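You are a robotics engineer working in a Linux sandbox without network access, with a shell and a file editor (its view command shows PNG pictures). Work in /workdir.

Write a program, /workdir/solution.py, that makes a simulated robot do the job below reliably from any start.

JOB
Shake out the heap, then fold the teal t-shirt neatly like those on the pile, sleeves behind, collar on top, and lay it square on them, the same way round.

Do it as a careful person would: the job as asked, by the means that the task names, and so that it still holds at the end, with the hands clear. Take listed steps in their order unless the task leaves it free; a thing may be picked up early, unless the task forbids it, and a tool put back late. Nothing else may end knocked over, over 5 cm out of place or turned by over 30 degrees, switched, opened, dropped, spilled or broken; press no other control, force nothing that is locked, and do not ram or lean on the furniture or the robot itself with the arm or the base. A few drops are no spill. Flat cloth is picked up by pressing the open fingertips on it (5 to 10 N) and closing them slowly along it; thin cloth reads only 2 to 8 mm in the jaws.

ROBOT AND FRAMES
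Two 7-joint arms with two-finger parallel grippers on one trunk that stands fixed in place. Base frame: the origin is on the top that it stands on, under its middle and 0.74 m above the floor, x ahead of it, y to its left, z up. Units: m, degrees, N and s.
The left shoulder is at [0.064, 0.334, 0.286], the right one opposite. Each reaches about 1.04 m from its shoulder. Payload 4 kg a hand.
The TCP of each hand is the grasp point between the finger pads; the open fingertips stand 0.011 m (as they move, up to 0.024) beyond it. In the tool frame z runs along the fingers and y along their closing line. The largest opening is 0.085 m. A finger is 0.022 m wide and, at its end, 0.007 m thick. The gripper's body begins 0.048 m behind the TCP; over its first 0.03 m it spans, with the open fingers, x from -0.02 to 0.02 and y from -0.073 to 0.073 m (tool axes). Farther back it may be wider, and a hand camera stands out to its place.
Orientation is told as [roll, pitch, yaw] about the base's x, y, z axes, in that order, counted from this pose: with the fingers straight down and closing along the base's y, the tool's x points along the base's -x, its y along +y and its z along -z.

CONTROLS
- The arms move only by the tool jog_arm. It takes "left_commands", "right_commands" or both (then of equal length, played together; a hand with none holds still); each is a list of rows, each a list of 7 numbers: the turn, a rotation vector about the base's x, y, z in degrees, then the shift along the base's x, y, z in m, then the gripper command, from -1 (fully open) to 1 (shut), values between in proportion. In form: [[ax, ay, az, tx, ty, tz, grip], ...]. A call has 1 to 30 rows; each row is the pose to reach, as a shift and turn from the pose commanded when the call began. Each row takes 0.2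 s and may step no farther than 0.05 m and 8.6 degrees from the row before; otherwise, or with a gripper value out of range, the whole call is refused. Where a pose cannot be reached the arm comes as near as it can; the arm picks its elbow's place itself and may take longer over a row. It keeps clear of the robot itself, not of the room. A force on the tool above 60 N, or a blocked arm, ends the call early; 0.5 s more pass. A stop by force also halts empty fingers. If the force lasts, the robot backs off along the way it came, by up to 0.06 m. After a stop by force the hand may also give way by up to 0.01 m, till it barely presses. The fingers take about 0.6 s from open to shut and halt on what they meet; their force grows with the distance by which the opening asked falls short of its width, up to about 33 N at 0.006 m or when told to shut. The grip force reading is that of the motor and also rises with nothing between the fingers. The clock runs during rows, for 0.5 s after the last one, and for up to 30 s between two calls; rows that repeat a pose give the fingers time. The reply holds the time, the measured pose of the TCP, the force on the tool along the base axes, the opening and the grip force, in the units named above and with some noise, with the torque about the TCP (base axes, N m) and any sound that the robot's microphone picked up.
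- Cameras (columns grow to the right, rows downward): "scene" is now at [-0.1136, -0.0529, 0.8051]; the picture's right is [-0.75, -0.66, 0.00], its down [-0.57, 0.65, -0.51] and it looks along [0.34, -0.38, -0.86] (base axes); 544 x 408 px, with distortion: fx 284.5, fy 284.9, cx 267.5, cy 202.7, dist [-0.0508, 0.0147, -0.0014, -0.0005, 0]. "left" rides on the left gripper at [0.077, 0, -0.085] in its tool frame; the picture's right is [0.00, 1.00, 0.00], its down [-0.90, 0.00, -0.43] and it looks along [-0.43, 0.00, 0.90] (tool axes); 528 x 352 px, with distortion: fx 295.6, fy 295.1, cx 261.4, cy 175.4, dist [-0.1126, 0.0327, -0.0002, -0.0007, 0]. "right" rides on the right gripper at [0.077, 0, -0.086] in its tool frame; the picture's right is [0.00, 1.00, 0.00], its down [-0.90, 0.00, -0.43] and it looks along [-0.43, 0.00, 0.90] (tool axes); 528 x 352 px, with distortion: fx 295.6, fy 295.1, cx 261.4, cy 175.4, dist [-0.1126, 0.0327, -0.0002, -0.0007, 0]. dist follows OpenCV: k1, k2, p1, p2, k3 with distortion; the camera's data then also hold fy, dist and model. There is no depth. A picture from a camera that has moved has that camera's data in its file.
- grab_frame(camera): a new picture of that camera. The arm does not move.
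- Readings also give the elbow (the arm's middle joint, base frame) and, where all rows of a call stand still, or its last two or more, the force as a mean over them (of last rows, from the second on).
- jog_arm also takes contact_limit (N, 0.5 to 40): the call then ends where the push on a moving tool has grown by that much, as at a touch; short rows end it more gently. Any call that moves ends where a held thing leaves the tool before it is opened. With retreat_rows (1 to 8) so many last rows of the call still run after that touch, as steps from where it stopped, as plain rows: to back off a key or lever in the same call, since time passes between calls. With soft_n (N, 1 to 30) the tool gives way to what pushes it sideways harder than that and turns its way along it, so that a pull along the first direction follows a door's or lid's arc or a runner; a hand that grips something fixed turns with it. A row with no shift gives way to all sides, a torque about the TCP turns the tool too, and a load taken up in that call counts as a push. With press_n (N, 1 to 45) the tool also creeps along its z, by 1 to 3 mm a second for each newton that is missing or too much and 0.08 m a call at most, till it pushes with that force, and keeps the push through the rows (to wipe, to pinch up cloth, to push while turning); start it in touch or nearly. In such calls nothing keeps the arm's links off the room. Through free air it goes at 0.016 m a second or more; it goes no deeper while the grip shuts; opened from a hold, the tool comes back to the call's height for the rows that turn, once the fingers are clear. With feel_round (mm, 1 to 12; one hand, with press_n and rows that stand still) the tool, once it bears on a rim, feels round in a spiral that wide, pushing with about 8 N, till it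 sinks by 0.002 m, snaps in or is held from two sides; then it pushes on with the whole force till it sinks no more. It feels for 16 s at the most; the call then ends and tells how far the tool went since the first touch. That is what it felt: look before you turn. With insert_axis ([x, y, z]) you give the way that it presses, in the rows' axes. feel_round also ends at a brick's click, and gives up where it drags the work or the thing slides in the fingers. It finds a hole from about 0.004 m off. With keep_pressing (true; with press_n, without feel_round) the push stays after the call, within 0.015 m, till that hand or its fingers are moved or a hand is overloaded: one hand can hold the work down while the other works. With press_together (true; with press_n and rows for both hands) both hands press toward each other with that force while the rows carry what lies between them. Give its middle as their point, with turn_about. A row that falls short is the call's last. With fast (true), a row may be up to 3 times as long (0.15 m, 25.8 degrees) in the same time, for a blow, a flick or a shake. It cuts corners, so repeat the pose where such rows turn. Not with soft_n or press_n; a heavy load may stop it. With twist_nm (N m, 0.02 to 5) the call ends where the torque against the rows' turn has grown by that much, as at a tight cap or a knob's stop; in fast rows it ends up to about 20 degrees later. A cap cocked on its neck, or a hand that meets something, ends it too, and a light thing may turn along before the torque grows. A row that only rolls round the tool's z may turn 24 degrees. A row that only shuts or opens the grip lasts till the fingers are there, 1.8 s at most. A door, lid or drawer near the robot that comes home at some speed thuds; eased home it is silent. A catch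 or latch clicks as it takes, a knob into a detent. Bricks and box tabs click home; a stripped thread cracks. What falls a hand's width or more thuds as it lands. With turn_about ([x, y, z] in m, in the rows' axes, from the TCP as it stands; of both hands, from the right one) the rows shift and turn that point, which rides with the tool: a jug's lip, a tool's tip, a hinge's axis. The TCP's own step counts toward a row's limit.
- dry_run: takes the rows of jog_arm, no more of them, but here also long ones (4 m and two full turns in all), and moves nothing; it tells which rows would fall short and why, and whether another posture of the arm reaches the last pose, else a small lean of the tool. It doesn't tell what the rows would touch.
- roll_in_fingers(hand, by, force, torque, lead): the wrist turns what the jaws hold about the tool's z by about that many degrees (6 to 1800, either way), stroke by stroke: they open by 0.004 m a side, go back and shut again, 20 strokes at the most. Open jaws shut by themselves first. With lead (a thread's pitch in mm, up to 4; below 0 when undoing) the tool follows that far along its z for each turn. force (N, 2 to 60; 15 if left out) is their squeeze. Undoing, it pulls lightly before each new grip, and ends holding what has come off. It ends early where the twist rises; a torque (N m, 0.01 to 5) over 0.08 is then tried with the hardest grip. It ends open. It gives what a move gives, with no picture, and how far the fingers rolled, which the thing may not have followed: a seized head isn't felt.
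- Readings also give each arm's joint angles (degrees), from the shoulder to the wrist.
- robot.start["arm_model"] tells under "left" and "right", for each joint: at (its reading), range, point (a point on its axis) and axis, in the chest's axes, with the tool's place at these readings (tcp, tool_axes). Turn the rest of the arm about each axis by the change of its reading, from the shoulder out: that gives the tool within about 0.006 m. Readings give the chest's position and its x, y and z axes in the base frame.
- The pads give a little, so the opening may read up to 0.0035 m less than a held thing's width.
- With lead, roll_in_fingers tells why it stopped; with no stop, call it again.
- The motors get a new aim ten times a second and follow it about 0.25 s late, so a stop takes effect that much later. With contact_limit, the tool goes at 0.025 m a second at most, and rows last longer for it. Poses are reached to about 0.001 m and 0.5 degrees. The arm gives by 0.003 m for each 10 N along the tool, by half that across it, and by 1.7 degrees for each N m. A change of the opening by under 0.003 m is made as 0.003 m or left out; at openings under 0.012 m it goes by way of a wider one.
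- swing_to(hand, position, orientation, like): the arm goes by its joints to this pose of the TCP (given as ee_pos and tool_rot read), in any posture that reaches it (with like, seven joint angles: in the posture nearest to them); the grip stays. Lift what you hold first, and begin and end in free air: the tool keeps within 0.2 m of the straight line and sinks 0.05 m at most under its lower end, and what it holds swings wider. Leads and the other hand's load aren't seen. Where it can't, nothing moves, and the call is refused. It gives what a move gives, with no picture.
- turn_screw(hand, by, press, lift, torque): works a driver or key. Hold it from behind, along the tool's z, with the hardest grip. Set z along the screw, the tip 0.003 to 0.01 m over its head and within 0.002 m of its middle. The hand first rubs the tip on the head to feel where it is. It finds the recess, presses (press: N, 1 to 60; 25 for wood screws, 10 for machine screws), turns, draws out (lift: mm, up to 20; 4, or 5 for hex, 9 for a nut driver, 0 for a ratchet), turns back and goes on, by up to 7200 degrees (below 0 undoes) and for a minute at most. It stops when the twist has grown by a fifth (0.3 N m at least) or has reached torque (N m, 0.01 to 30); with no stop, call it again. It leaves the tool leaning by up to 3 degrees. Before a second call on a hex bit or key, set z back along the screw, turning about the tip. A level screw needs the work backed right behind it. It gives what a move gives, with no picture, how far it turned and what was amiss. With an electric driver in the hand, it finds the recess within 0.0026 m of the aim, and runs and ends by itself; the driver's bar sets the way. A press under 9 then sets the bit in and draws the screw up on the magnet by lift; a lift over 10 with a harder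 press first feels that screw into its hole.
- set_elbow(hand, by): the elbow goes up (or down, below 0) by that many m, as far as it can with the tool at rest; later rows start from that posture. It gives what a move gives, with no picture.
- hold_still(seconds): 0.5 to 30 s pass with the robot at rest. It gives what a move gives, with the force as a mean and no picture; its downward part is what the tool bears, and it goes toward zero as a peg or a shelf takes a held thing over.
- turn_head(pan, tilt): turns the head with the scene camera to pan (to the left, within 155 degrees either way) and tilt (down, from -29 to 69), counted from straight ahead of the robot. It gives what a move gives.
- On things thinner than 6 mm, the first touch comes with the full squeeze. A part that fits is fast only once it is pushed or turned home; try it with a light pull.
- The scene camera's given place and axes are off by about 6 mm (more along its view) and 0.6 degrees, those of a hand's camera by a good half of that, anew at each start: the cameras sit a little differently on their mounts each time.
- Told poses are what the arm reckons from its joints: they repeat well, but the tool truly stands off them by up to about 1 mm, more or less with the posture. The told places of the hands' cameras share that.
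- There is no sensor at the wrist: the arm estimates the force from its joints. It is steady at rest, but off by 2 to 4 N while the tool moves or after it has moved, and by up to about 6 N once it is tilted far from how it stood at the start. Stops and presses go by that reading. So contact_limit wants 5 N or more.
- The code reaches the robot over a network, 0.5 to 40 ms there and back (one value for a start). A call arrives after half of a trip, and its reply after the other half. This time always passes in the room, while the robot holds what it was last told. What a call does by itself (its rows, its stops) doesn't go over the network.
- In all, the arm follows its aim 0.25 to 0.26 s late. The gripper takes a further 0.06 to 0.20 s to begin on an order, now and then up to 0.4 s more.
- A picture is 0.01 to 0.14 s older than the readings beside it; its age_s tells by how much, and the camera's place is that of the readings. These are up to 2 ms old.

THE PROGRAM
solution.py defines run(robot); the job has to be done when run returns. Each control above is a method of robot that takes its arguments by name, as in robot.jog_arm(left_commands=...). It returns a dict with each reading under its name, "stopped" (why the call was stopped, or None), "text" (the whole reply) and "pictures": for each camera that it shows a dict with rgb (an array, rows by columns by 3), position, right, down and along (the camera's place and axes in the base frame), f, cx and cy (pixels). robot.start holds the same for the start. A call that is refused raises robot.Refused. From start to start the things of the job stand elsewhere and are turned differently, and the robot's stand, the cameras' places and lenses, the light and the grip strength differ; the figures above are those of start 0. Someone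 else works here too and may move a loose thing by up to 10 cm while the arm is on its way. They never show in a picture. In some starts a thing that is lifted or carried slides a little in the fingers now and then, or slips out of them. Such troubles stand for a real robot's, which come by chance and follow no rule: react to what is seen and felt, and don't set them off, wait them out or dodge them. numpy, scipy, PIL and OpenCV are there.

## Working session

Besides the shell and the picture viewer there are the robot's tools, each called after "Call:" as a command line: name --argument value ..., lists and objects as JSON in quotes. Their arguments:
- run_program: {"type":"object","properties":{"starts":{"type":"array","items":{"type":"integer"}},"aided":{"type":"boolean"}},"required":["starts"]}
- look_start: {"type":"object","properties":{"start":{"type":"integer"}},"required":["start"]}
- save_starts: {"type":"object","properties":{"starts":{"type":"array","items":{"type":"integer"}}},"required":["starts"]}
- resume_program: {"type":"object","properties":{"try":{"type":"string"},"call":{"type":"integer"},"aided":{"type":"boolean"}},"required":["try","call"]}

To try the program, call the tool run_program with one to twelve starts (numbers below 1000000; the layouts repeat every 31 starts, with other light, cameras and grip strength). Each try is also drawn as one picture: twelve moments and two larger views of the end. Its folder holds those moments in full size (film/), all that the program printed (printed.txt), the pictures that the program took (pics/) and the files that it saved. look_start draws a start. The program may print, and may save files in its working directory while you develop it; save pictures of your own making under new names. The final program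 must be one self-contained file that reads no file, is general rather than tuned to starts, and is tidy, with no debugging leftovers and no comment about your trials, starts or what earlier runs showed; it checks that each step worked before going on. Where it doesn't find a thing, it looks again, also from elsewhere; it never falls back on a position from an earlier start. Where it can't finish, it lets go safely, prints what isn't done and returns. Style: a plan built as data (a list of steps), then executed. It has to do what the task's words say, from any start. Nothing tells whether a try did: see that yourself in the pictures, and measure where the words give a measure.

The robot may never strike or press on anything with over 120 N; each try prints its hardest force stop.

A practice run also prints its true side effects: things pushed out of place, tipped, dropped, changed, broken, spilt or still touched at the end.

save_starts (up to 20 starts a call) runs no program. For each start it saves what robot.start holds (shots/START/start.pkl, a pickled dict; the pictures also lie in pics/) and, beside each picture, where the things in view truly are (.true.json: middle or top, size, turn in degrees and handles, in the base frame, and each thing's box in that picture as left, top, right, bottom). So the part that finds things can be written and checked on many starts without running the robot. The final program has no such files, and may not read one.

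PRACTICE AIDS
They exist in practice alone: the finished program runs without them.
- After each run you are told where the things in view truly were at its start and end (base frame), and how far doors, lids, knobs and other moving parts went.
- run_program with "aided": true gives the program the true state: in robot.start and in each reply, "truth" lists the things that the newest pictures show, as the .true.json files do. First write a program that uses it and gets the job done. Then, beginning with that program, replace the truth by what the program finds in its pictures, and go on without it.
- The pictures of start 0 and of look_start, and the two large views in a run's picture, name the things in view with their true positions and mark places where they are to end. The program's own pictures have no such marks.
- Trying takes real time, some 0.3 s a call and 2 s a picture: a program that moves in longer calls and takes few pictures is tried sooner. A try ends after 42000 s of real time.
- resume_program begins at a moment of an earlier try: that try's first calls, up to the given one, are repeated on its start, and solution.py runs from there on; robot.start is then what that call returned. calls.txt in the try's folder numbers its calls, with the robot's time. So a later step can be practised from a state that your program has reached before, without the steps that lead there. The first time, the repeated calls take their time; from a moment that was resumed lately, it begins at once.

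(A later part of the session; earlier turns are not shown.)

```bash
cd /workdir/src; cat f_steps.py
```

```text
# ---------------------------------------------------------------- the steps

STRETCH_FORCE = 5.0
SHAKE = [(0.1, -0.03), (-0.01, 0.005)] * 2 + [(0.0, 0.0)] * 3       # out and up, row by row
MOVED = 0.03
PRINT_AREA = 0.002          # of the print on a folded shirt, at the least
DOT_AREA = 0.0003           # this much of its lower dots shows that the front is up
PRINT_REACH = 0.24          # from the hem to just beyond the lowest dot
BODY = np.arange(0.23, 0.39, 0.02)          # s between the sleeves and the hem
CREASES = 0.016, 0.008      # inside the pile's edge at sleeve and hem: the carry opens them again


def bounds(points, margin):
    """Points round a cloud of points, a margin out from it."""
    ways = heading(np.arange(0, 360, 15))
    return points[(points @ ways.T).argmax(0)] + margin * ways


def collar_points(frame, s):
    """Where to take a shirt by its collar, which lies at s and points along the frame."""
    return [Corner(frame.at(s, side * COLLAR_HOLD / 2), -heading(frame.angle)) for side in (1, -1)]


class Job:
    """What is known of the scene, and the steps that the plan is made of."""

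    def __init__(self, robot):
        self.rig = Rig(robot)
        self.table = self.pile = self.pile_view = None
        self.home = None            # where the pile stood before it was drawn nearer
        self.place = None           # where it has to stand for both hands to reach it
        self.around = None          # points round the shirt, as last seen or laid
        self.shaken_lay = None      # where to lay it once it is shaken out
        self.flat_lays = {}         # where to lay it for folding, going forward or not
        self.view = None            # the newest view from above
        self.laid = None            # the frame along which it was last laid, from the hem
        self.flat = None            # the shirt's own frame, once it lies flat
        self.outline = None         # its edge, but for what the pile confuses
        self.folded = None          # its box, once it is folded
        self.taut = None            # how much of a hem's width it was last held by
        self.collar = None          # two points to take it by, should it have to be unfolded
        self.sleeves = None         # and two, should it have to be shaken out anew
        self.shakes = 0
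        self.on_pile = False        # whether its hem half lies on the pile
        self.deeper = 0.0           # how much farther in to pinch, after a miss

    # ---- looking

    def look(self, points, angle=0.0, height=CLOTH_HEIGHT, shun=None):
        hand = self.rig.stand_over(points, shun)
        middle = (points.min(0) + points.max(0)) / 2
        self.view = TopView(self.rig.picture(hand), Frame(middle, angle), height)
        return self.view, hand

    def survey(self):
        """Find the table and all teal cloth with the head's camera; gives points round the cloth."""
        rig = self.rig
        pan, tilt = rig.state['head pan, tilt']
        for turn in (None, 0, 50, -50, 100, -100):
            if turn is not None:
                rig.travel({hand: rig.rests(hand)[-1] for hand in HANDS})
                rig.call('turn_head', pan=float(np.clip(pan + turn, -150, 150)), tilt=tilt)
            picture = rig.picture('scene')
            view = TopView(picture, Frame(np.zeros(2), 0.0), 0.02, half=1.0, cell=0.005)
            cloth = np.any([np.zeros_like(view.clear)] + view.pieces(view.teal), 0)
            if view.area(cloth) > 0.025 and norm(np.ptp(view.xy[cloth], axis=0)) > 0.3:
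                self.table = self.table or find_table(picture)
                return bounds(view.xy[cloth], 0.04)
        raise Trouble("I can't see the heap and the pile")

    def folded_in(self, view, near, least_print=DOT_AREA):
        """The cells of the folded, printed shirt that lies nearest to a place."""
        found = [whole for whole in view.garments()
                 if view.area(whole & view.printed) > least_print and view.area(whole) < 0.075]
        if not found:
            raise Trouble("I can't make out a folded shirt")
        return min(found, key=lambda whole: norm(view.xy[whole].mean(0) - near))

    def measure_pile(self, near):
        """Find the pile's edges from above and, the first time, its height by touch."""
        view, _ = self.look(ring(near, 0.19), height=0.03)
        near = view.xy[self.folded_in(view, near, PRINT_AREA)].mean(0)
        top = self.pile.top if self.pile else self.rig.feel_height(near)
        if top < 0.01:
            raise Trouble("the pile isn't where I saw it", 'find')
        view = TopView(view.picture, view.frame, 0.7 * top)
        whole = self.folded_in(view, near)
        to_collar = view.xy[whole].mean(0) - view.xy[whole & view.printed].mean(0)
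        self.pile = replace(fit_box(view.outline(whole), bearing(to_collar), 20), top=top)
        self.pile_view = TopView(view.picture, self.pile, top, half=0.13)

    def shirt_in(self, view):
        """The loose shirt's cells, with those of the pile if it touches that."""
        pile = view.covered_by(self.pile, 0.012)
        parts = [part for part in view.pieces(view.cloth) if view.area(part & ~pile) > 0.004]
        if not parts:
            raise Trouble("I can't see the shirt", 'find')
        return parts[0]

    def look_at_shirt(self, angle=0.0, height=CLOTH_HEIGHT):
        """A view of the whole shirt, taken anew from elsewhere if some of its edge is hidden."""
        shun, looks = None, []
        for allowed in (0.04, 0.08, 1):
            view, hand = self.look(self.around, angle, height, shun)
            shirt = self.shirt_in(view)
            loose = shirt & ~view.covered_by(self.pile, 0.012)
            self.around = bounds(view.xy[shirt if self.on_pile else loose], 0.03)
            rim = view.morph(loose, cv2.MORPH_DILATE, 0.006) & ~view.morph(shirt, cv2.MORPH_DILATE, 0.002)
            looks.append(((~view.clear[rim]).mean(), view, shirt))
            if looks[-1][0] < allowed:
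                break
            shun = hand if shun is None else None
        _, view, shirt = min(looks, key=lambda look: look[0])
        outline = view.outline(shirt)
        self.view, self.outline = view, outline[~view.sample(view.covered_by(self.pile, 0.01), outline)]
        return view, shirt

    def front_is_up(self, view, shirt, hem):
        """Whether the print's lower dots show where they can't be the pile's; s runs from the hem."""
        s, t = hem.of(view.xy)
        own = ~view.covered_by(self.pile, 0.03) | (s < PRINT_REACH) & (np.abs(t) < 0.1)
        return view.area(view.lower_print & shirt & own) > DOT_AREA

    def out(self, side, station):
        """How far the flat shirt's edge lies from its axis."""
        s, t = self.flat.of(self.outline)
        return farthest(side * t, s, station)

    def middles(self, stations):
        """Points midway between the shirt's sides."""
        t = np.array([(self.out(1, s) - self.out(-1, s)) / 2 for s in stations])
        if np.isfinite(t).sum() < 2:
            raise Trouble("I can't make out the shirt's sides", 'unfold')
        return self.flat.at(stations, t)[np.isfinite(t)]

    def align(self, points):
        """Run the shirt's axis through some points, and start it at the collar."""
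        s, t = self.flat.of(points)
        slope = np.mean((s - s.mean()) * t) / (s.var() + 0.0005)
        axis = Frame(self.flat.at(s.mean(), t.mean()), self.flat.angle + np.degrees(np.arctan(slope)))
        self.flat = Frame(axis.at(axis.of(self.outline)[0].min()), axis.angle)

    def align_strip(self):
        if self.on_pile:
            self.align(np.vstack([self.middles(np.arange(0.04, 0.11, 0.015))] + [self.laid.origin] * 2))
        else:
            self.align(self.middles(np.arange(0.05, 0.39, 0.02)))

    def sleeve_tips(self, frame):
        """The outermost points near the collar of a shirt whose hem lies along a frame."""
        s, t = frame.of(self.outline)
        return [Corner(self.outline[np.argmax(side * t - 0.5 * s - (s > s.min() + 0.2))],
                       heading(frame.angle - 70 * side)) for side in (1, -1)]

    def hem_at(self, side, least):
        """How far along the shirt one of its hem's corners lies."""
        s, t = self.flat.of(self.outline)
        return s[np.argmax(np.where(side * t > least, s + side * t, -1))]

    def shift_under(self, hand, xy):
        """By about how much the cloth round a point lies otherwise than in the last view."""
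        then = self.view
        now = TopView(self.rig.picture(hand), Frame(xy, 0.0), then.height, half=0.1)
        seen = now.clear & then.sample(then.clear & ~then.covered_by(self.pile, 0.02), now.xy)
        differ = (now.teal != then.sample(then.teal, now.xy)) & seen & ~now.covered_by(self.pile, 0.02)
        return 2 * now.cell * ndimage.distance_transform_edt(differ)[norm(now.xy - xy) < 0.04].max()

    def free_corners(self, view, shirt):
        beside = ~view.covered_by(self.pile, 0.02)
        return [corner for corner in corners(view.outline(shirt)) if view.sample(beside, corner.point)]

    # ---- handling

    def hold(self):
        """The middle between the hands, the way that they face and their distance."""
        left, right = (self.rig.pose(hand)[:3] for hand in HANDS)
        return np.array([*(left + right) / 2, bearing(left - right) - 90, norm(left - right)])

    def route_on(self, keys):
        """A route that goes on from where the hands are, with the cameras on the same sides."""
        for hand, track in keys.items():
            pose = self.rig.pose(hand)
            turn = 180 * round((pose[3] - track[0].yaw) / 180)
            here = Key(pose[:3], pose[3], lean=pose[4:], freedom='fixed')
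            keys[hand] = [here] + [replace(key, yaw=key.yaw + turn) for key in track]
        return solve(keys, self.pile, turns=(0,))

    def stretch(self, lay):
        """Draw the hands apart till the cloth is taut; gives the hold."""
        for attempt in range(4):
            hold = self.hold()
            wider = hold_keys([[*hold[:4], lay.width + 0.1]])
            self.rig.play(self.rig.rows(self.route_on(wider), 1), contact_limit=STRETCH_FORCE)
            self.check_hold(HANDS, 'drawn taut')
            if self.hold()[4] > 0.93 * lay.width or attempt and self.hold()[4] < hold[4] + 0.012:
                break
        return self.hold()

    def check_hold(self, hands, when):
        if not all(self.rig.holds(hand) for hand in hands):
            raise Trouble(f'the shirt slipped out as it was {when}', 'shake')

    def shake(self, hold, slack):
        rows, frame = {}, Frame(np.zeros(2), hold[3])
        way = np.sign(frame.of(EASIEST - hold[:2])[0]) or 1.0
        for hand, inward in zip(HANDS, (-slack / 2, slack / 2)):
            moves = [lifted(frame.at(way * out, inward), up) for out, up in SHAKE]
            rows[hand] = np.r_[self.rig.pose(hand), 0] + np.pad(moves, ((0, 0), (0, 4)))
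        self.rig.arrive(rows, fast=True)
        self.check_hold(HANDS, 'shaken')

    def grasp(self, route, firm=True):
        """Go over a route's pinches, see that the cloth is still there and take it."""
        self.rig.approach(route)
        for hand, keys in route.keys.items():
            if self.shift_under(hand, keys[1].point[:2]) > MOVED:
                raise Trouble('the shirt has been moved', 'find')
        self.rig.pinch(route, firm)

    def shake_and_lay(self, lay, route, lift_count):
        """Pick the shirt up by two points, draw it taut, shake it and lay it down."""
        rig = self.rig
        self.grasp(route)
        self.laid, self.on_pile, self.collar, self.sleeves = lay.frame, False, None, None
        self.around = bounds(lay.frame.at(*mirrored(FLAT_EDGE * [lay.run / SHIRT_LENGTH, 1]).T), 0.04)
        rig.follow(route, 2, lift_count)
        rig.raise_elbows()
        hold = self.stretch(lay)
        for _ in range(1 if hold[4] > 0.25 else 2):
            self.shake(hold, 0.012)
        lay = replace(lay, width=hold[4] - 0.008)
        rig.follow(self.route_on(lay.lay_keys(self.pile, hold[3])), 1)
        return hold[4]

    def shake_by(self, corners, lay):
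        grips = np.array([corner.point + (0.022 + self.deeper) * corner.inward for corner in corners])
        route, count = min((lay.route(order, self.pile, 60) for order in (grips, grips[::-1])),
                           key=lambda option: option[0].cost)
        self.shake_and_lay(lay, route, count)

    def run_tracks(self, tracks, firm=True):
        route = solve_either(tracks, self.pile)
        self.grasp(route, firm)
        self.rig.follow(route, 2)

    def push_pile(self, goal):
        route = solve_either([push_track(self.pile, goal)])
        self.rig.approach(route)
        self.rig.follow(route, 1)
        self.pile = replace(self.pile, origin=self.pile.at(self.pile.of(goal.origin)[0]))

    def let_go(self):
        """Put down what the hands hold, open them and raise them clear of the cloth."""
        rig = self.rig
        holding = [hand for hand in HANDS if rig.holds(hand)]
        keys = {}
        for hand in HANDS:
            pose = rig.pose(hand)
            here = Key(pose[:3], pose[3], max(rig.gap[hand], 0.035), pose[4:])
            keys[hand] = [replace(here, point=lifted(pose[:2], max(pose[2], HOVER)))] * 4
            if hand in holding:
                low = replace(here, point=lifted(pose[:2], min(pose[2], 0.1)), gap=0.0)
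                keys[hand] = [low] + release_keys(low, 0.035)
        rig.play(rig.rows(self.route_on(keys), 1))
        if holding:
            self.around = ring(np.mean([rig.pose(hand)[:2] for hand in holding], 0), 0.3)

    # ---- steps

    def rest(self):
        if not self.rig.travel({hand: self.rig.rests(hand)[2] for hand in HANDS}):
            raise Trouble("the arms don't get to their rests")

    def calibrate(self):
        points = self.survey()
        for hand in HANDS:
            home = SHOULDER[hand][:2]
            out = points[np.argmin(np.abs(norm(points - home) - 0.4) + 0.5 * norm(points - points.mean(0)))] - home
            self.rig.calibrate(hand, home + np.clip(norm(out), 0.36, 0.44) * unit(out))

    def find(self):
        view, _ = self.look(self.survey(), height=0.03)
        whole = self.folded_in(view, self.pile.origin if self.pile else view.frame.origin, PRINT_AREA)
        self.measure_pile(view.xy[whole].mean(0))
        self.collar = self.sleeves = None
        self.around = bounds(view.xy[self.shirt_in(view) & ~view.covered_by(self.pile, 0.025)], 0.04)
        self.place = plan_pile_place(self.pile)
        self.flat_lays = plan_flat_lays(self.table, self.pile, self.place)
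        self.shaken_lay = self.flat_lays and plan_shaken_lay(self.table, self.pile, self.flat_lays)
        if not self.shaken_lay:
            raise Trouble('there is no room to spread the shirt')

    def unfold(self):
        lay = replace(self.shaken_lay, drop=SHIRT_LENGTH - 0.01, width=COLLAR_HOLD)
        self.shake_by(self.collar, lay)
        self.look_at_shirt(lay.frame.angle)
        self.sleeves = self.sleeve_tips(Frame(lay.frame.origin, lay.frame.angle + 180))

    def shake_out(self):
        grips = self.sleeves
        if grips is None or self.deeper > 0.02:
            pairs = sorted(itertools.combinations(self.free_corners(*self.look_at_shirt()), 2),
                           key=lambda pair: -norm(pair[0].point - pair[1].point))
            if not pairs:
                raise Trouble("I can't see two corners to take the shirt by", 'find')
            grips = pairs[0]
        self.shake_by(grips, replace(self.shaken_lay, drop=0.39) if self.shakes else self.shaken_lay)
        self.shakes += 1

    def spread(self):
        view, shirt = self.look_at_shirt(self.laid.angle)
        if view.area(view.covered_by(self.pile, -0.02) & view.clear & ~view.cloth) > 0.0045:
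            raise Trouble('the pile has been moved', 'find')
        s, t = self.laid.of(self.outline)
        low = s < s.min() + 0.12
        hem = np.array([self.outline[low][np.argmax(side * t[low] - 1.3 * s[low])] for side in (1, -1)])
        if not 0.15 < norm(hem[0] - hem[1]) < 0.37:
            raise Trouble("the hem doesn't lie out straight", 'shake')
        face_up = self.front_is_up(view, shirt, Frame(hem.mean(0), bearing(hem[0] - hem[1]) - 90))
        _, lay, route, count = spreads(hem, face_up, self.flat_lays, self.pile, self.deeper)
        if not lay:
            raise Trouble('the hem lies where the hands cannot get at it', 'shake')
        self.taut = self.shake_and_lay(lay, route, count) / lay.width
        self.flat, self.laid = lay.frame, Frame(lay.frame.at(lay.run), lay.frame.angle + 180)
        self.on_pile = raised_by(self.pile, lay.frame) > 0

    def measure_flat(self):
        view, shirt = self.look_at_shirt(self.flat.angle)
        self.sleeves = self.sleeve_tips(self.flat)
        self.align(self.flat.at(BODY))
        for _ in range(2):
            lower = [self.laid.origin] * 3 if self.on_pile else self.middles(BODY)
            self.align(np.vstack([[find_neck(self.outline, self.flat)] * 3, lower]))
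        widths = np.array([self.out(1, s) + self.out(-1, s) for s in (0.06, 0.12, 0.25, 0.3, 0.36)])
        least = np.array([0.22, 0.31, 0.27, 0.27, 0.26]) - raised_by(self.pile, self.flat)
        length = np.mean([self.hem_at(side, 0.1) for side in (1, -1)]) + raised_by(self.pile, self.flat)
        if length < 0.38 or (widths < least).any() or abs(self.taut - 1) > 0.11:
            raise Trouble("the shirt doesn't lie flat", 'shake')
        s, t = self.flat.of(view.xy)
        if view.area(view.printed & shirt & (s < 0.22) & (np.abs(t) < 0.1)) > PRINT_AREA / 2:
            raise Trouble('the shirt lies face up', 'shake' if self.on_pile else 'spread')

    def edge(self, side, station, crease):
        """Where a side's edge can be pinched on the table, and the crease to fold it about."""
        out = np.nan_to_num(self.out(side, station), nan=0.13)
        over = max(self.table.outside(self.flat.at(station, side * out)) + 0.008, 0)
        return station, out - over - self.deeper, crease

    def fold_side(self, side):
        hem, edges = self.hem_at(side, 0.1), []
        for s, seen_at, inset in zip((SLEEVE_AT, hem - 0.018), (0.18, hem - 0.038), CREASES):
            crease = self.pile.width / 2 - inset
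            wide = self.out(-side, seen_at) - crease            # the other side, if it is folded
            if abs(wide) < 0.035 and not self.on_pile:
                crease -= 0.7 * wide
            edges.append(self.edge(side, s, crease))
        self.run_tracks(side_tracks(self.flat, side, edges, self.pile), firm=False)
        self.collar = collar_points(Frame(self.flat.origin, self.flat.angle + 180), 0.0)
        self.look_at_shirt(self.flat.angle)

    def trim(self):
        """Tuck in what still sticks out beyond the strip's sides."""
        def excess(side, s):
            return np.nan_to_num(self.out(side, s)) - half - ground(self.pile, self.flat.at(s)) / 2

        half = self.pile.width / 2
        for _ in range(2):
            if not self.on_pile:
                self.align(self.middles(BODY))
            most, side, station = max((excess(side, s), side, s)
                                      for side in (1, -1) for s in np.arange(0.04, 0.42, 0.01))
            if most < 0.01:
                return
            edge = self.edge(side, station, half - 0.015)
            self.run_tracks(side_tracks(self.flat, side, [edge], self.pile), firm=False)
            self.look_at_shirt(self.flat.angle)

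    def fold_half(self):
        self.align_strip()
        s, t = self.flat.of(self.outline)
        shoulders = []
        for side in (1, -1):
            edge = np.nan_to_num(self.out(side, 0.05), nan=1)
            out = min(np.clip(edge - 0.014, *SHOULDERS_OUT), edge - 0.004)
            shoulders.append((s[np.abs(t - side * out) < 0.003].min() + self.deeper / 2, side * out))
        hem = np.mean([self.hem_at(side, 0.04) for side in (1, -1)])
        self.run_tracks(half_tracks(self.flat, shoulders, hem, self.pile))
        self.around = ring(self.pile.origin if self.on_pile else self.flat.at(FOLDED_AT), 0.17)
        self.collar = None

    def fetch_pile(self):
        """See where the pile stands now, and draw it nearer if one hand can't reach it there."""
        before = self.pile
        self.measure_pile(before.origin)
        if norm(self.pile.origin - before.origin) > MOVED:
            self.place = plan_pile_place(self.pile)
        if abs(self.pile.of(self.place.origin)[0]) > 0.04:
            self.home = self.home or self.pile
            self.push_pile(self.place)
            self.measure_pile(self.pile.origin)

    def measure_folded(self):
        view, _ = self.look_at_shirt(self.flat.angle, 0.018)
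        outline = view.outline(self.folded_in(view, self.flat.at(FOLDED_AT)))
        box = fit_box(outline, self.flat.angle)
        self.collar = collar_points(box, box.length / 2)
        if abs(box.length - self.pile.length - 0.004) > 0.027 or not -0.05 < box.width - self.pile.width < 0.01:
            raise Trouble("it hasn't come out the size of those on the pile", 'unfold')
        s, t = box.of(outline)
        left, right = (np.percentile(side * t[s < -box.length / 4], 92) for side in (1, -1))
        self.folded = replace(box, origin=box.at(0.0, (left - right) / 2), width=left + right)

    def look_at_stack(self):
        """The frame of the shirt on the pile, how unlike the pile's print it is and how far it sticks out."""
        pile = self.pile
        self.around, self.on_pile = ring(pile.origin, 0.19), True
        self.collar = collar_points(pile, pile.length / 2 - 0.005)
        view, _ = self.look(self.around, pile.angle, pile.top + 0.018)
        overhang = pile.outside(view.outline(self.folded_in(view, pile.origin))).max()
        return *view.locate(self.pile_view, pile), overhang

    def measure_stacked(self):
        top, _, _ = self.look_at_stack()
        aside = np.clip(self.pile.of(top.origin)[1], -0.012, 0.012)
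        self.folded = replace(self.pile, origin=self.pile.at(FOLD_INSIDE, aside))

    def stack(self):
        self.run_tracks(carry_tracks(self.folded, self.pile, self.deeper), firm=False)

    def check_stack(self):
        top, misfit, overhang = self.look_at_stack()
        along, aside = self.pile.of(top.origin)
        faults = {'something sticks out': overhang / 0.024,
                  "it lies off the pile's edges": max(abs(along) / 0.027, abs(aside) / 0.033),
                  'it lies askew': abs(wrap(top.angle - self.pile.angle)) / 14,
                  "it isn't smooth": misfit / 0.3}
        worst = max(faults, key=faults.get)
        if faults[worst] > 1:
            raise Trouble(worst, 'unfold')

    def return_pile(self):
        for _ in range(2):
            if self.home is None or abs(self.pile.of(self.home.origin)[0]) < 0.04:
                return
            self.push_pile(self.home)
            view, _ = self.look(ring(self.pile.origin, 0.19), self.pile.angle, self.pile.top)
            self.pile = replace(self.pile, origin=view.xy[self.folded_in(view, self.pile.origin)].mean(0))
```

```bash
cd /workdir/src; cat g_plan.py z_dev.py t_mock.py build.sh t_state.py t_plan.py
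```

```text
# ---------------------------------------------------------------- the plan

@dataclass
class Step:
    name: str
    aim: str
    action: object
    fallback: str               # the step to go back to, unless the trouble names another
    arguments: tuple = ()
    needed: object = bool       # whether the job, as it stands, calls for the step


def beside_pile(job):
    """Where there is no room beside it, the shirt is folded on the pile itself."""
    return not job.on_pile


PLAN = [
    Step('ready', 'bring the arms into their working posture', Job.rest, 'cameras'),
    Step('cameras', "find how the hands' cameras sit", Job.calibrate, 'find'),
    Step('find', 'find the heap and the pile', Job.find, 'find'),
    Step('unfold', 'undo a fold that went wrong', Job.unfold, 'shake', needed=lambda job: job.collar),
    Step('shake', 'shake out the heap', Job.shake_out, 'shake'),
    Step('room', 'have the pile where it stood', Job.return_pile, 'spread', needed=lambda job: job.home),
    Step('spread', 'lay the shirt out face down', Job.spread, 'shake'),
    Step('measure', 'see that it lies flat', Job.measure_flat, 'shake'),
    Step('left side', 'fold one side and its sleeve onto the back', Job.fold_side, 'measure', (1,)),
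    Step('right side', 'fold the other side onto the back', Job.fold_side, 'unfold', (-1,)),
    Step('trim', 'tuck in what sticks out', Job.trim, 'half'),
    Step('half', 'fold it in half, collar on top', Job.fold_half, 'unfold'),
    Step('fetch', 'have the pile within reach of both hands', Job.fetch_pile, 'fetch', needed=beside_pile),
    Step('size', "see that it has the pile's size", Job.measure_folded, 'unfold', needed=beside_pile),
    Step('top', 'see how it lies on the pile', Job.measure_stacked, 'unfold', needed=lambda job: job.on_pile),
    Step('stack', 'lift it by its fold and lay it square on the pile', Job.stack, 'size'),
    Step('check', 'see that it lies square on the pile', Job.check_stack, 'unfold'),
    Step('return', 'leave the pile where it stood', Job.return_pile, 'return', needed=lambda job: job.home),
    Step('clear', 'take the hands away', Job.rest, 'clear'),
]
MOST_SETBACKS = 12


def run(robot):
    job, names = Job(robot), [step.name for step in PLAN]
    index = setbacks = 0
    while index < len(PLAN):
        step = PLAN[index]
        try:
            if step.needed(job):
                step.action(job, *step.arguments)
            index, job.deeper = index + 1, 0.0
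        except Trouble as trouble:
            setbacks += 1
            with suppress(Trouble):
                job.let_go()
            if setbacks > MOST_SETBACKS:
                with suppress(Trouble):
                    job.return_pile()
                print(f'Giving up, as {trouble}. Not done:', '; '.join(s.aim for s in PLAN[index:]))
                return
            if isinstance(trouble, Missed) and job.deeper < 0.03:
                job.deeper += 0.012
            else:
                index, job.deeper = names.index(trouble.then or step.fallback), 0.0

# ================================================================ DEV
import time, traceback
_LOG=open('log.txt','w',buffering=1); _T0=time.time(); _JOB=[None]; _N=[0]; _STEP=['']; _CALLS=[0]; _RESUME=[None]
def _r(x):
    if isinstance(x,np.ndarray): return np.round(x,3).tolist()
    if isinstance(x,(float,np.floating)): return round(float(x),3)
    return x
def log(*a):
    t=_JOB[0].rig.state['time_s'] if _JOB[0] else 0
    print('%6.1f %5.0f'%(t,time.time()-_T0),*[_r(x) for x in a],file=_LOG)
def _hands(rig):
    return ' '.join('%s w%.4f g%.0f z%.3f F%s'%(h[0],rig.state[h+'_width'],rig.state[h+'_gripper_force'],rig.state[h+'_ee_pos'][2],rig.state[h+'_contact_force']) for h in HANDS)
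_call=Rig.call
def _call2(self,name,**a):
    try: out=_call(self,name,**a)
    except Trouble as e: log('   REFUSED',name,a.get('hand'),_r(np.array(a.get('position',0))),str(e)[:260]); raise
    _CALLS[0]+=1
    if out.get('stopped'): log('   STOP',name,out['stopped'][:120])
    for l in out.get('text','').split('\n'):
        if name!='set_elbow' and 'out of reach' in l or 'sound' in l or 'heard' in l or 'short' in l: log('   NOTE',l[:200])
    if name=='set_elbow' or name=='swing_to' and self.elbow_drift(a['hand'])>0.03: log('  ',name,a['hand'],self.elbow_drift(a['hand']),self.state[a['hand']+'_joint angles'])
    if name=='jog_arm':
        for h in HANDS:
            e=norm(Arm(h,self.pose(h)).elbow-self.state[h+'_elbow'])
            if e>0.13 and h+'_commands' in a: log('   elbow off',h,e,'twist',round(float(Arm(h,self.pose(h)).twist)),self.state[h+'_joint angles'])
    if name=='grab_frame' and self.state.get(a['camera']+'_ee_pos',[0,0,1])[2]>0.22:
        for t in out.get('truth') or []:
            if t['name']=='teal t-shirt': log('   truth own',t['own_corners'],'neck',t['neck'],'top',t['top_z'],'open',t['lies_open'],*(['corners',t['corners']] if _STEP[0] in ('size','top','check','return') else []))
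    return out
Rig.call=_call2
def _after(cls,name,f):
    g=getattr(cls,name)
    def w(self,*a,**k):
        out=g(self,*a,**k); f(self,out,*a,**k); return out
    setattr(cls,name,w)
_after(Rig,'work_fingers',lambda s,o,h,g,**k:len(g)>1 and log('   regrip',_hands(s)))
_after(Rig,'pinch',lambda s,o,*a,**k:log('   pinched',_hands(s)))
_after(Job,'stretch',lambda s,o,*a:log('   taut',o[4],_hands(s.rig)))
_after(Job,'measure_pile',lambda s,o,*a:log('   pile',s.pile.origin,s.pile.angle,s.pile.length,s.pile.width,s.pile.top))
_fb=fit_box
def fit_box(*a):
    f=_fb(*a); log('   box',f.origin,f.angle,f.length,f.width,'sticks',f.outside(a[0]).max()); return f
_after(Job,'front_is_up',lambda s,o,*a:log('   front up',o))
_after(Rig,'feel_height',lambda s,o,*a:log('   felt',o))
_app=Rig.approach
def _app2(self,route):
    log('   route %.1f'%route.cost,*['%s at %s yaw %.0f lean %.0f/%.0f'%(h[0],_r(p[1,:2]),p[1,3],norm(p[1,4:]),norm(p[:,4:]).max()) for h,p in route.poses.items()])
    if _JOB[0] is not None and getattr(_JOB[0],'_view',None) is not None:
        v,name=_JOB[0]._view; im=cv2.imread(name)
        if im is not None:
            for h,p in route.poses.items():
                def px(xy): return tuple(int(round((v.ticks[-1]-c)/v.cell)) for c in v.frame.of(xy)[::-1])
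                d=0.022*heading(p[1,3]+90); cv2.line(im,px(p[1,:2]-d),px(p[1,:2]+d),(0,0,255) if h=='left' else (255,0,255),1)
                cv2.circle(im,px(p[1,:2]),2,(0,0,255),-1)
            cv2.imwrite(name,im)
    return _app(self,route)
Rig.approach=_app2
def _saved(job,out,*a,**k):
    v=out[0]; _N[0]+=1; name='v%02d_%s.png'%(_N[0],_STEP[0].replace(' ',''))
    im=v.rgb[...,::-1].astype(np.uint8).copy(); im[~v.clear]//=2
    if job.pile is not None: im[(np.abs(job.pile.outside(v.xy))<0.001)&(np.indices(im.shape[:2]).sum(0)%6<2)]=(0,255,255)
    cv2.imwrite(name,im[::-1,::-1]); job._view=(v,name); log('   look',name,out[1],'eye',v.picture.position)
_after(Job,'look',_saved)
def _widths(job,*a,**k):
    s,t=job.flat.of(job.outline)
    log('   outline s',s.min(),s.max(),' '.join('%.2f:%.0f/%.0f'%(st,-1000*job.out(-1,st),1000*job.out(1,st)) for st in (0.03,0.06,0.12,0.18,0.24,0.3,0.36,0.4)))
_after(Job,'fold_side',_widths); _after(Job,'measure_flat',_widths); _after(Job,'align_strip',_widths); _after(Job,'calibrate',lambda j,o:log('   cameras',{h:_r(e) for h,e in j.rig.camera_error.items()})); _after(TopView,'shift_from',lambda v,o,*a:log('   shifted',*o)); _after(Job,'trim',_widths)
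_after(Job,'shift_under',lambda s,o,*a:log('   shift',a[0],o))
import pickle,dataclasses
def _pack(x):
    if dataclasses.is_dataclass(x): return ('DC',type(x).__name__,{k:_pack(v) for k,v in vars(x).items()})
    if isinstance(x,TopView): return ('TV',dict(x.picture.data,position=x.picture.position),x.picture.clear>0,_pack(x.frame),x.height,-x.ticks[0],x.cell)
    if isinstance(x,dict): return {k:_pack(v) for k,v in x.items()}
    if isinstance(x,list): return [_pack(v) for v in x]
    return x
def _unpack(x):
    if isinstance(x,tuple) and x and isinstance(x[0],str) and x[0]=='DC':
        c=globals()[x[1]]; names={f.name for f in dataclasses.fields(c)}; return c(**{k:_unpack(v) for k,v in x[2].items() if k in names})
    if isinstance(x,tuple) and x and isinstance(x[0],str) and x[0]=='TV':
        p=Picture(x[1],BODY_BALLS[:1,:3],[0],False); p.clear=x[2].astype(np.float32); return TopView(p,_unpack(x[3]),x[4],x[5],x[6])
    if isinstance(x,dict): return {k:_unpack(v) for k,v in x.items()}
    if isinstance(x,list): return [_unpack(v) for v in x]
    return x
def _dump(job,name):
    pickle.dump(_pack({k:v for k,v in dict(vars(job),_cam=job.rig.camera_error).items() if k not in ('rig','_view')}),open(name,'wb'))
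def resume(run,call,step,**over):
    def load(job):
        vars(job).update(_unpack(pickle.load(open('/workdir/runs/%s/state_%03d.pkl'%(run,call),'rb')))); vars(job).update(over); job.rig.camera_error=getattr(job,'_cam',{}); _CALLS[0]=call
    _RESUME[0]=(load,step)
def _trace(rig,tag):
    out=rig.robot.grab_frame(camera='scene'); _CALLS[0]+=1; _N[0]+=1
    cv2.imwrite('s%02d_%s.png'%(_N[0],tag),np.array(out['pictures']['scene']['rgb'])[...,::-1])
    t=[t for t in out.get('truth') or [] if t['name']=='teal t-shirt']
    log('   trace',tag,*[(h[0],_r(rig.pose(h)[:3]),_r(rig.pose(h)[3:].round())) for h in HANDS],*[(k,t[0][k]) for k in ('centre','neck','corners') if t])
class _Over(Exception): pass
_CAP=[1e9]; _END=[None,False]
for _s in PLAN:
    def _mk(st):
        def act(job,*a):
            _JOB[0]=job
            if _RESUME[0]:
                if _RESUME[0][1]!=st.name: return None
                _RESUME[0][0](job); _RESUME[0]=None
            if job.rig.state['time_s']>_CAP[0] and st.name not in ('check','return','clear'): raise _Over()
            if _END[0]==st.name and _END[1]: raise _Over()
            if st.name=='check': _END[1]=True
            _STEP[0]=st.name; log('STEP',st.name,'after call',_CALLS[0]); _dump(job,'state_%03d.pkl'%_CALLS[0])
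            try: return getattr(job,name)(*a)
            except Trouble as e: log('TROUBLE',e,'->',e.then,_hands(job.rig)); raise
            except _Over: raise
            except Exception: log(traceback.format_exc()); raise
        name=st.action.__name__; return act
    _s.action=_mk(_s); _s.needed=(lambda need,name:lambda job:_RESUME[0][1]==name if _RESUME[0] else need(job))(_s.needed,_s.name)
_IDS=@IDS@
def which(robot):
    t=[t for t in robot.start.get('truth') or [] if 'folded' in t['name']]
    if not t: return -1
    return min(_IDS,key=lambda s:np.abs(np.array(_IDS[s])-t[0]['centre'][:2]).sum())
_run=run
def run(robot):
    if 'variant' in globals(): variant(which(robot))
    try: _run(robot)
    except _Over: log('TIME CAP')
    log('END')
def _aim(job,*a,**k):
    log('   lays',{k:(_r(v.frame.origin),_r(v.frame.angle),v.forward,_r(v.run),_r(v.cost)) for k,v in dict(job.flat_lays,shaken=job.shaken_lay).items() if v},'place',job.place.origin)
_after(Job,'find',_aim)
def _close(job,*a,**k):
    rig,pile=job.rig,job.pile
    if not hasattr(rig.robot,'dry_run'): return
    opts=[(float(Arm(h,p).strain(pile))+abs(w)/60+abs(l-30)/10,h,p) for h in HANDS for w in (0,30,-30,60,-60) for l in (30,15,0)
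          for p in [np.r_[pile.at(0.09)+(0.05+l/300)*heading(pile.angle+w),0.15+(30-l)/500,pile.angle+w,l*heading(pile.angle+w)]]]
    c,h,p=min(opts,key=lambda o:o[0])
    if rig.travel({h:p,other_hand(h):rig.rests(other_hand(h))[2]}):
        cv2.imwrite('close%02d.png'%_N[0],rig.picture(h).rgb[...,::-1].astype(np.uint8))
        q=p.copy(); q[2]+=0.1; rig.swing(h,q)
_cs=Job.check_stack; _FORCE=[0]
def _cs2(job):
    try: _cs(job)
    finally:
        with suppress(Trouble):
            v,p=job.view,job.pile; top,mis=v.locate(job.pile_view,p)
            log('   RESULT',tuple(round(float(x),3) for x in (p.outside(v.outline(job.folded_in(v,p.origin))).max(),*p.of(top.origin),wrap(top.angle-p.angle),mis)))
        if _CLOSE[0]: _close(job)
    if _FORCE[0]: _FORCE[0]-=1; raise Trouble('forced','shake')
Job.check_stack=_cs2; _CLOSE=[True]
"""python3 t_mock.py starts... : runs ../solution.py (dev build) on a kinematic mock"""
import sys,os,time,pickle,glob,json; sys.path.insert(0,'/workdir/dev')
from common import truth,load,loadpic
import numpy as np, cv2
SRC=open('/workdir/solution.py').read()
TAB=pickle.load(open('/workdir/dev/tables.pkl','rb'))
HEAP=np.array([(0.13,0),(0.11,0.05),(0.085,0.055),(0.06,0.08),(0.02,0.065),(-0.04,0.06),(-0.08,0.045),(-0.07,0.015),(-0.12,0.005),(-0.095,-0.075),(-0.075,-0.07),(-0.05,-0.087),(0.03,-0.095),(0.08,-0.075)])
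def half(p): return np.array(list(p)+[(s,-t) for s,t in p[::-1]])
FLAT=half([(0.008,0),(0,0.055),(0.02,0.095),(0.06,0.16),(0.11,0.22),(0.18,0.2),(0.19,0.16),(0.415,0.16)])
SHAKEN=half([(0.03,0),(0.03,0.16),(0.22,0.165),(0.27,0.21),(0.33,0.21),(0.28,0.08),(0.24,0)])
DOTS=[((0.0,0),(230,225,50)),((0.02,-0.034),(40,170,90)),((0.06,-0.034),(45,125,220)),((0.08,0),(140,80,200)),((0.06,0.034),(200,60,65)),((0.02,0.034),(240,130,70))]
def terms(G,a,pile):
    g=type('g',(),G)
    body=g.gap_between(a.balls[...,:-1,:],g.ARM_RADII[:-1],g.BODY_BALLS[:,:3],g.BODY_BALLS[:,3])
    own=(g.norm(a.balls[...,:7,:]-a.shoulder)-g.ARM_RADII[:7]-0.07).min(-1)
    low=(a.balls[...,2:6,2]-g.ARM_RADII[2:6]).min(-1)
    return 'span %.2f bend %.0f twist %.0f rad %.2f body %.3f own %.3f low %.3f'%(a.span,a.bend,a.twist,a.radius,body,own,low)
def mock(s):
    os.makedirs(f'/tmp/mock/{s}',exist_ok=True); os.chdir(f'/tmp/mock/{s}')
    for f in glob.glob('*.png'): os.remove(f)
    G={}; exec(SRC,G); g=type('g',(),G); Frame,R=G['Frame'],G['Rotation']
    tr=truth(s); p=[t for t in tr if 'folded' in t['name'] and t['centre'][2]>0.02][0]
    pile=G['Box'](np.array(p['centre'][:2]),p['yaw']+90,0.222,0.184,0.04)
    oc=np.array([t for t in tr if t['name']=='teal t-shirt'][0]['own_corners'])[:,:2]
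    W=dict(frame=Frame(oc[2:].mean(0),G['bearing'](oc[3]-oc[2])),poly=HEAP,dots=None,taut=0.41)
    class Refused(Exception): pass
    class Rob:
        def __init__(self):
            self.start=dict(load(s),truth=tr); self.st={k:v for k,v in self.start.items() if k not in ('pictures','truth')}; self.t=0; self.cpu=time.process_time()
        def axes(self,h): return R.from_euler('xyz',self.st[h+'_tool_rot'],degrees=True).as_matrix()*[-1,1,-1]
        def put(self,h,pos,ax):
            st=self.st; st[h+'_ee_pos']=list(map(float,pos)); st[h+'_tool_rot']=R.from_matrix(ax*[-1,1,-1]).as_euler('xyz',degrees=True).tolist()
            lean=np.degrees(np.arccos(np.clip(-ax[2,2],-1,1)))*G['unit'](-ax[:2,2]); pose=np.r_[pos-G['tcp_shift'](ax),0,lean]
            x,y,_=ax[:,0]@G['tool_axes'](pose); pose[3]=-np.degrees(np.arctan2(y,x)); a=G['Arm'](h,pose)
            st[h+'_elbow']=a.elbow.tolist(); st[h+'_joint angles']=[0,10,0,90,0,80,float(a.twist)*(-1 if h=='left' else 1)]
            return a
        def out(self,dt,stopped=None,**k):
            self.t+=dt+time.process_time()-self.cpu; self.st['time_s']=self.t; o=dict(self.st,stopped=stopped,text='',**k); self.cpu=time.process_time(); return o
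        def swing_to(self,hand,position,orientation,like):
            a=self.put(hand,position,R.from_euler('xyz',orientation,degrees=True).as_matrix()*[-1,1,-1]); return self.out(5)
        def set_elbow(self,**k): return self.out(2)
        def turn_head(self,**k): return self.out(1)
        def hold_still(self,seconds): return self.out(seconds)
        def jog_arm(self,fast=False,press_n=None,contact_limit=None,**k):
            c={h[:-9]:np.array(v) for h,v in k.items() if h.endswith('_commands')}; n=len(next(iter(c.values()))); m=3 if fast else 1; stopped=None
            base={h:(np.array(self.st[h+'_ee_pos']),self.axes(h)) for h in c}
            for h,rows in c.items():
                if len(rows)!=n or n>30: raise Refused('count')
                r=np.vstack([np.zeros(7),rows]); q=R.from_rotvec(r[:,:3],degrees=True)
                if np.linalg.norm(np.diff(r[:,3:6],axis=0),axis=1).max()>0.05*m or np.degrees((q[1:]*q[:-1].inv()).magnitude()).max()>8.6*m: raise Refused('step too far')
            worst=0
            for i in range(n):
                A={h:self.put(h,base[h][0]+c[h][i,3:6],R.from_rotvec(c[h][i,:3],degrees=True).as_matrix()@base[h][1]) if h in c else self.put(h,np.array(self.st[h+'_ee_pos']),self.axes(h)) for h in ('left','right')}
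                v=[float(A[h].strain(None if G['_STEP'][0] in ('fetch','return') else pile)) for h in A]+[float(A['left'].crowding(A['right'].balls))]
                if max(v)>worst: worst=max(v); why=np.round(v,1).tolist(),i,n,G['_STEP'][0],terms(G,A['left' if v[0]>v[1] else 'right'],pile)
                if contact_limit and len(c)==1 and self.st[list(c)[0]+'_ee_pos'][2]<0.067: h=list(c)[0]; self.st[h+'_ee_pos'][2]=0.066; stopped='force'; break
                if contact_limit and len(c)==2 and np.linalg.norm(np.subtract(self.st['left_ee_pos'],self.st['right_ee_pos']))>W['taut']-0.035: stopped='force'; break
            if worst>4: G['log']('   MOCK strain l,r,crowd',why)
            for h in c:
                gap=(1-c[h][-1,6])*0.0425; self.st[h+'_width']=max(gap,0.006); self.st[h+'_gripper_force']=30 if gap<1e-4 else 0
            return self.out(0.2*n+0.5+(2 if press_n or contact_limit else 0),stopped)
        def grab_frame(self,camera):
            if camera=='scene': return self.out(0,pictures=self.start['pictures'])
            t=time.process_time()
            d=dict(self.start['pictures'][camera]); ax=self.axes(camera); ca=ax@G['HAND_CAMERA_AXES']; ca/=np.linalg.norm(ca,axis=0)
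            d.update(position=np.array(self.st[camera+'_ee_pos'])+ax@G['HAND_CAMERA'],right=ca[:,0],down=ca[:,1],along=ca[:,2])
            im=np.zeros_like(d['rgb']); im[:]=(190,155,105); d['rgb']=im; P=G['Picture'](d,np.zeros((0,3)),[],False,{'left':(0.004,-0.006),'right':(-0.007,0.002)}[camera])
            def poly(xy,z,col):
                xy=np.vstack([np.linspace(a,b,12) for a,b in zip(xy,np.roll(xy,-1,0))]); px=P.pixels(G['lifted'](xy,z)); px=px[px[:,0]>-9000]
                if len(px)>2: cv2.fillPoly(im,[np.round(px*16).astype(np.int32)],col,cv2.LINE_AA,4)
            def dots(f,z):
                for (a,b),col in DOTS: poly(G['ring'](f.at(a,b),0.018),z,col)
            poly(pile.at(*(np.array([(1,1),(1,-1),(-1,-1),(-1,1)])*[0.111,0.092]).T),0.03,(65,170,170)); dots(Frame(pile.at(-0.015),pile.angle+180),0.04)
            xy=W['frame'].at(*W['poly'].T); z=W.get('z',0.008)
            poly(xy,z,(65,170,170))
            if W['dots']: dots(W['dots'],z)
            self.cpu+=time.process_time()-t
            return self.out(0,pictures={camera:d})
    Rob.Refused=Refused
    J=G['Job']; sal=J.shake_and_lay
    def sal2(self,lay,*a,**k):
        W['taut']=lay.width+0.01; o=sal(self,lay,*a,**k); W.update(frame=lay.frame if lay.run<0.35 else Frame(lay.frame.at(0.035),lay.frame.angle),poly=SHAKEN if lay.run<0.35 else FLAT if lay.run>0.42 else np.where(FLAT[:,:1]>0.185,FLAT*[0.93,0.92],FLAT),dots=None,z=0.008)
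        if lay.run<0.35 and ((self.rig_first_left_is_3)==lay.forward): W['dots']=Frame(lay.frame.at(0.2),lay.frame.angle+180)
        return o
    J.shake_and_lay=sal2
    pin=G['Rig'].pinch
    def pin2(self,route,*a,**k):
        job=G['_JOB'][0]; step=G['_STEP'][0]
        if os.environ.get('KEYS')==step:
            for h,ps in route.poses.items():
                for q in ps: a_=G['Arm'](h,q); G['log']('   MOCK key',h[0],np.round(q[:3],2).tolist(),np.round(q[3:]).tolist(),round(float(a_.strain(pile)),1),terms(G,a_,pile))
        if step=='shake': job.rig_first_left_is_3=bool(np.linalg.norm(route.poses['left'][1,:2]-oc[3])<0.06)
        if 'side' in step:
            k_=1 if 'left' in step else -1; q=W['poly'].copy(); q[:,1]=k_*np.minimum(k_*q[:,1],0.092); W['poly']=q
        if step=='half':
            f=Frame(pile.at(-0.34),pile.angle) if job.on_pile else W['frame']; W.update(frame=Frame(f.at(0.34),f.angle),poly=np.array([(1,1),(1,-1),(-1,-1),(-1,1)])*[0.112,0.092],dots=Frame(f.at(0.325),f.angle+180),z=0.06 if job.on_pile else 0.02)
        if step=='stack': W.update(frame=pile,dots=Frame(pile.at(-0.015),pile.angle+180),z=0.06)
        return pin(self,route,*a,**k)
    G['Rig'].pinch=pin2
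    pp=J.push_pile
    def pp2(self,goal):
        pp(self,goal); pile.origin=self.pile.origin
        if G['_STEP'][0]=='return': W.update(dots=Frame(pile.at(-0.015),pile.angle+180))
    J.push_pile=pp2
    ron=J.route_on
    def ron2(self,keys):
        r=ron(self,keys)
        if os.environ.get('KEYS')=='on':
            for h,ps in r.poses.items():
                for q in ps: a_=G['Arm'](h,q); G['log']('   MOCK key',h[0],np.round(q[:3],2).tolist(),np.round(q[3:]).tolist(),round(float(a_.strain(pile)),1),terms(G,a_,pile))
        return r
    J.route_on=ron2
    try: G['run'](Rob())
    except Exception as e:
        import traceback; G['log']('CRASH',traceback.format_exc())
    return s
if __name__=='__main__':
    from multiprocessing import Pool
    cv2.setNumThreads(1)
    L=[int(a) for a in sys.argv[1:]] or list(range(31))
    for s in Pool(2).imap(mock,L):
        lines=open(f'/tmp/mock/{s}/log.txt').read().split('\n')
        print(s,'t',lines[-2].split()[0] if lines[-2].split() else '','routes',' '.join(l.split()[3] for l in lines if ' route ' in l),*['\n     '+l[15:190] for l in lines if 'TROUBLE' in l or 'MOCK' in l or 'Error' in l])
#!/bin/bash
# build.sh            -> clean solution.py ; build.sh dev [variant.py] -> with logging
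cd /workdir/src
cat a_head.py b_arm.py c_robot.py d_vision.py e_routes.py f_steps.py g_plan.py > /tmp/sol.py
if [ "$1" = dev ]; then
python3 - "$2" <<'P'
import sys
ids=open('/workdir/dev/piles.py').read().split('\n')[0][4:]
open('/tmp/sol.py','a').write(open('z_dev.py').read().replace('@IDS@',ids)+(open(sys.argv[1]).read() if sys.argv[1] else ''))
P
fi
cp /tmp/sol.py ../solution.py; python3 -m py_compile ../solution.py && wc -l ../solution.py; rm -rf ../__pycache__
"""helpers to load saved job states with the present source"""
import re,os
from t_lib import *
import dataclasses,t_lib
def _unpack(x):
    if isinstance(x,tuple) and x and isinstance(x[0],str) and x[0]=='DC':
        c=getattr(t_lib,x[1]); names={f.name for f in dataclasses.fields(c)}; return c(**{k:_unpack(v) for k,v in x[2].items() if k in names})
    if isinstance(x,tuple) and x and isinstance(x[0],str) and x[0]=='TV':
        p=Picture(x[1],BODY_BALLS[:1,:3],[0],False); p.clear=x[2].astype(np.float32); return TopView(p,_unpack(x[3]),x[4],x[5],x[6])
    if isinstance(x,dict): return {k:_unpack(v) for k,v in x.items()}
    if isinstance(x,list): return [_unpack(v) for v in x]
    return x
def state(run,step,n=0):
    d=glob.glob(f'/workdir/runs/{run}')[0]; T=open(d+'/log.txt').read(); ms=list(re.finditer(r'STEP %s after call (\d+)'%step,T))
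    if not ms: return None
    m=ms[n]; job=Job.__new__(Job); vars(job).update(_unpack(pickle.load(open(d+'/state_%03d.pkl'%int(m[1]),'rb'))))
    necks=re.findall(r'neck (\[.*?\])',T[:m.start()]); job.true_neck=np.array(json.loads(necks[-1])) if necks else None
    return job
def px(v,xy): return tuple(int(round((v.ticks[-1]-c)/v.cell)) for c in v.frame.of(xy)[::-1])
def grid(ims,cols):
    ims=ims+[np.zeros_like(ims[0])]*(-len(ims)%cols); cv2.imwrite('/workdir/pics/v.png',np.vstack([np.hstack(ims[i:i+cols]) for i in range(0,len(ims),cols)]))
from t_lib import *
T=pickle.load(open('/workdir/dev/tables.pkl','rb'))
def world(s):
    th,lo,hi=T[s]; f=Frame(np.zeros(2),np.degrees(th))
    return Box(f.at(*((lo+hi)/2)),f.angle,*(hi-lo)),replace(true_pile(s),length=0.222,width=0.186)
def show(l): return '-' if not l else '%s %4.0f %s%s %5.1f'%(l.frame.origin.round(2),wrap(l.frame.angle),'F' if l.forward else 'B','p' if l.on_pile else ' ',l.cost)
def one(s):
    t=time.process_time(); table,pile=world(s); place=plan_pile_place(pile)
    land=lambda p:solve_either([k[-8:] for k in carry_tracks(p,p)],p).cost
    fl={f:plan_flat_lay(table,pile,place,f) for f in (True,False)}; sh=plan_shaken_lay(table,pile,fl)
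    push=[] if place is pile else [solve_either([push_track(a,b)]) for a,b in ((pile,place),(place,pile))]
    return '%2d d %.2f land %3.0f>%3.0f %s | %s | %s | sh %s | %.0fs'%(s,norm(place.origin-pile.origin),land(pile),land(place),[(list(r.keys)[0][0],round(r.cost)) for r in push],show(fl[True]),show(fl[False]),show(sh),time.process_time()-t)
if __name__=='__main__':
    from multiprocessing import Pool
    for l in Pool(2).imap(one,[int(a) for a in sys.argv[1:]] or (5,7,8,9,10,12,13,17,20,22,23,24,25,27,1,2,3,4,6,11,16,18,21,26,0,15,19,28,29,30,14)): print(l,flush=True)
```

```bash
cd /workdir; mkdir -p old/ctx13; cp src/*.py old/ctx13/; grep -n "NOTE\|route\|TROUBLE" runs/025_start291/log.txt | sed -n 1,14p | cut -c1-260; cat dev/ed.py; grep -rn "dry_run" --include=*.py . | grep -v "^./old/ctx\|solution" | head -5
```

```text
17:  72.5    61    route 0.0 r at [0.516, -0.211] yaw 0 lean 0/0
27: 120.5   179    route 2.0 l at [0.691, 0.115] yaw 31 lean 0/19 r at [0.522, 0.015] yaw 31 lean 6/30
38: 163.6  1030    route 4.7 l at [0.361, 0.308] yaw 241 lean 6/30 r at [0.194, 0.102] yaw 51 lean 0/8
51: 209.5  1388    route 5.4 r at [0.162, 0.221] yaw 23 lean 18/35 l at [0.475, 0.27] yaw 23 lean 0/35
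55: 220.3  1398    NOTE right hand out of reach, approached as far as the arm can: row 3 (row 3: the arm would meet the robot's body; short by 0.025 m and 1.0 degrees)
56: 220.3  1398 TROUBLE the right hand fell short -> None l w0.0418 g0 z0.100 F[0.8, 1.7, 0.0] r w0.0425 g0 z0.123 F[-0.3, -2.1, -0.8]
62: 230.8  1407    route 5.4 r at [0.163, 0.221] yaw 23 lean 18/35 l at [0.474, 0.271] yaw 23 lean 0/35
66: 242.5  1417    NOTE right hand out of reach, approached as far as the arm can: row 3 (row 3: the arm would meet the robot's body; short by 0.023 m and 1.0 degrees)
67: 242.5  1417 TROUBLE the right hand fell short -> None l w0.0421 g0 z0.100 F[0.7, -0.6, 0.5] r w0.0418 g0 z0.122 F[0.4, -1.3, -1.1]
73: 253.0  1426    route 5.4 r at [0.162, 0.221] yaw 23 lean 18/35 l at [0.474, 0.271] yaw 23 lean 0/35
77: 264.9  1436    NOTE right hand out of reach, approached as far as the arm can: row 3 (row 3: the arm would meet the robot's body; short by 0.028 m and 1.0 degrees)
78: 264.9  1436 TROUBLE the right hand fell short -> None l w0.0428 g0 z0.100 F[2.7, -0.5, 0.1] r w0.0421 g0 z0.126 F[-0.9, -2.0, -1.2]
84: 275.4  1445    route 5.6 r at [0.163, 0.221] yaw 23 lean 18/35 l at [0.475, 0.27] yaw 23 lean 0/35
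88: 287.6  1455    NOTE right hand out of reach, approached as far as the arm can: row 3 (row 3: the arm would meet the robot's body; short by 0.019 m and 1.0 degrees)
def sub(f,old,new):
    f='/workdir/src/'+f; s=open(f).read(); assert s.count(old)==1,(f,s.count(old),old); open(f,'w').write(s.replace(old,new))
def between(f,a,b,new):
    f='/workdir/src/'+f; s=open(f).read(); i=s.index(a); j=s.index(b,i) if b else len(s); open(f,'w').write(s[:i]+new+s[j:])
./src/z_dev.py:131:    if not hasattr(rig.robot,'dry_run'): return
./dev/e3.py:9:        try: o=robot.dry_run(**cmd); txt=o['text']
```

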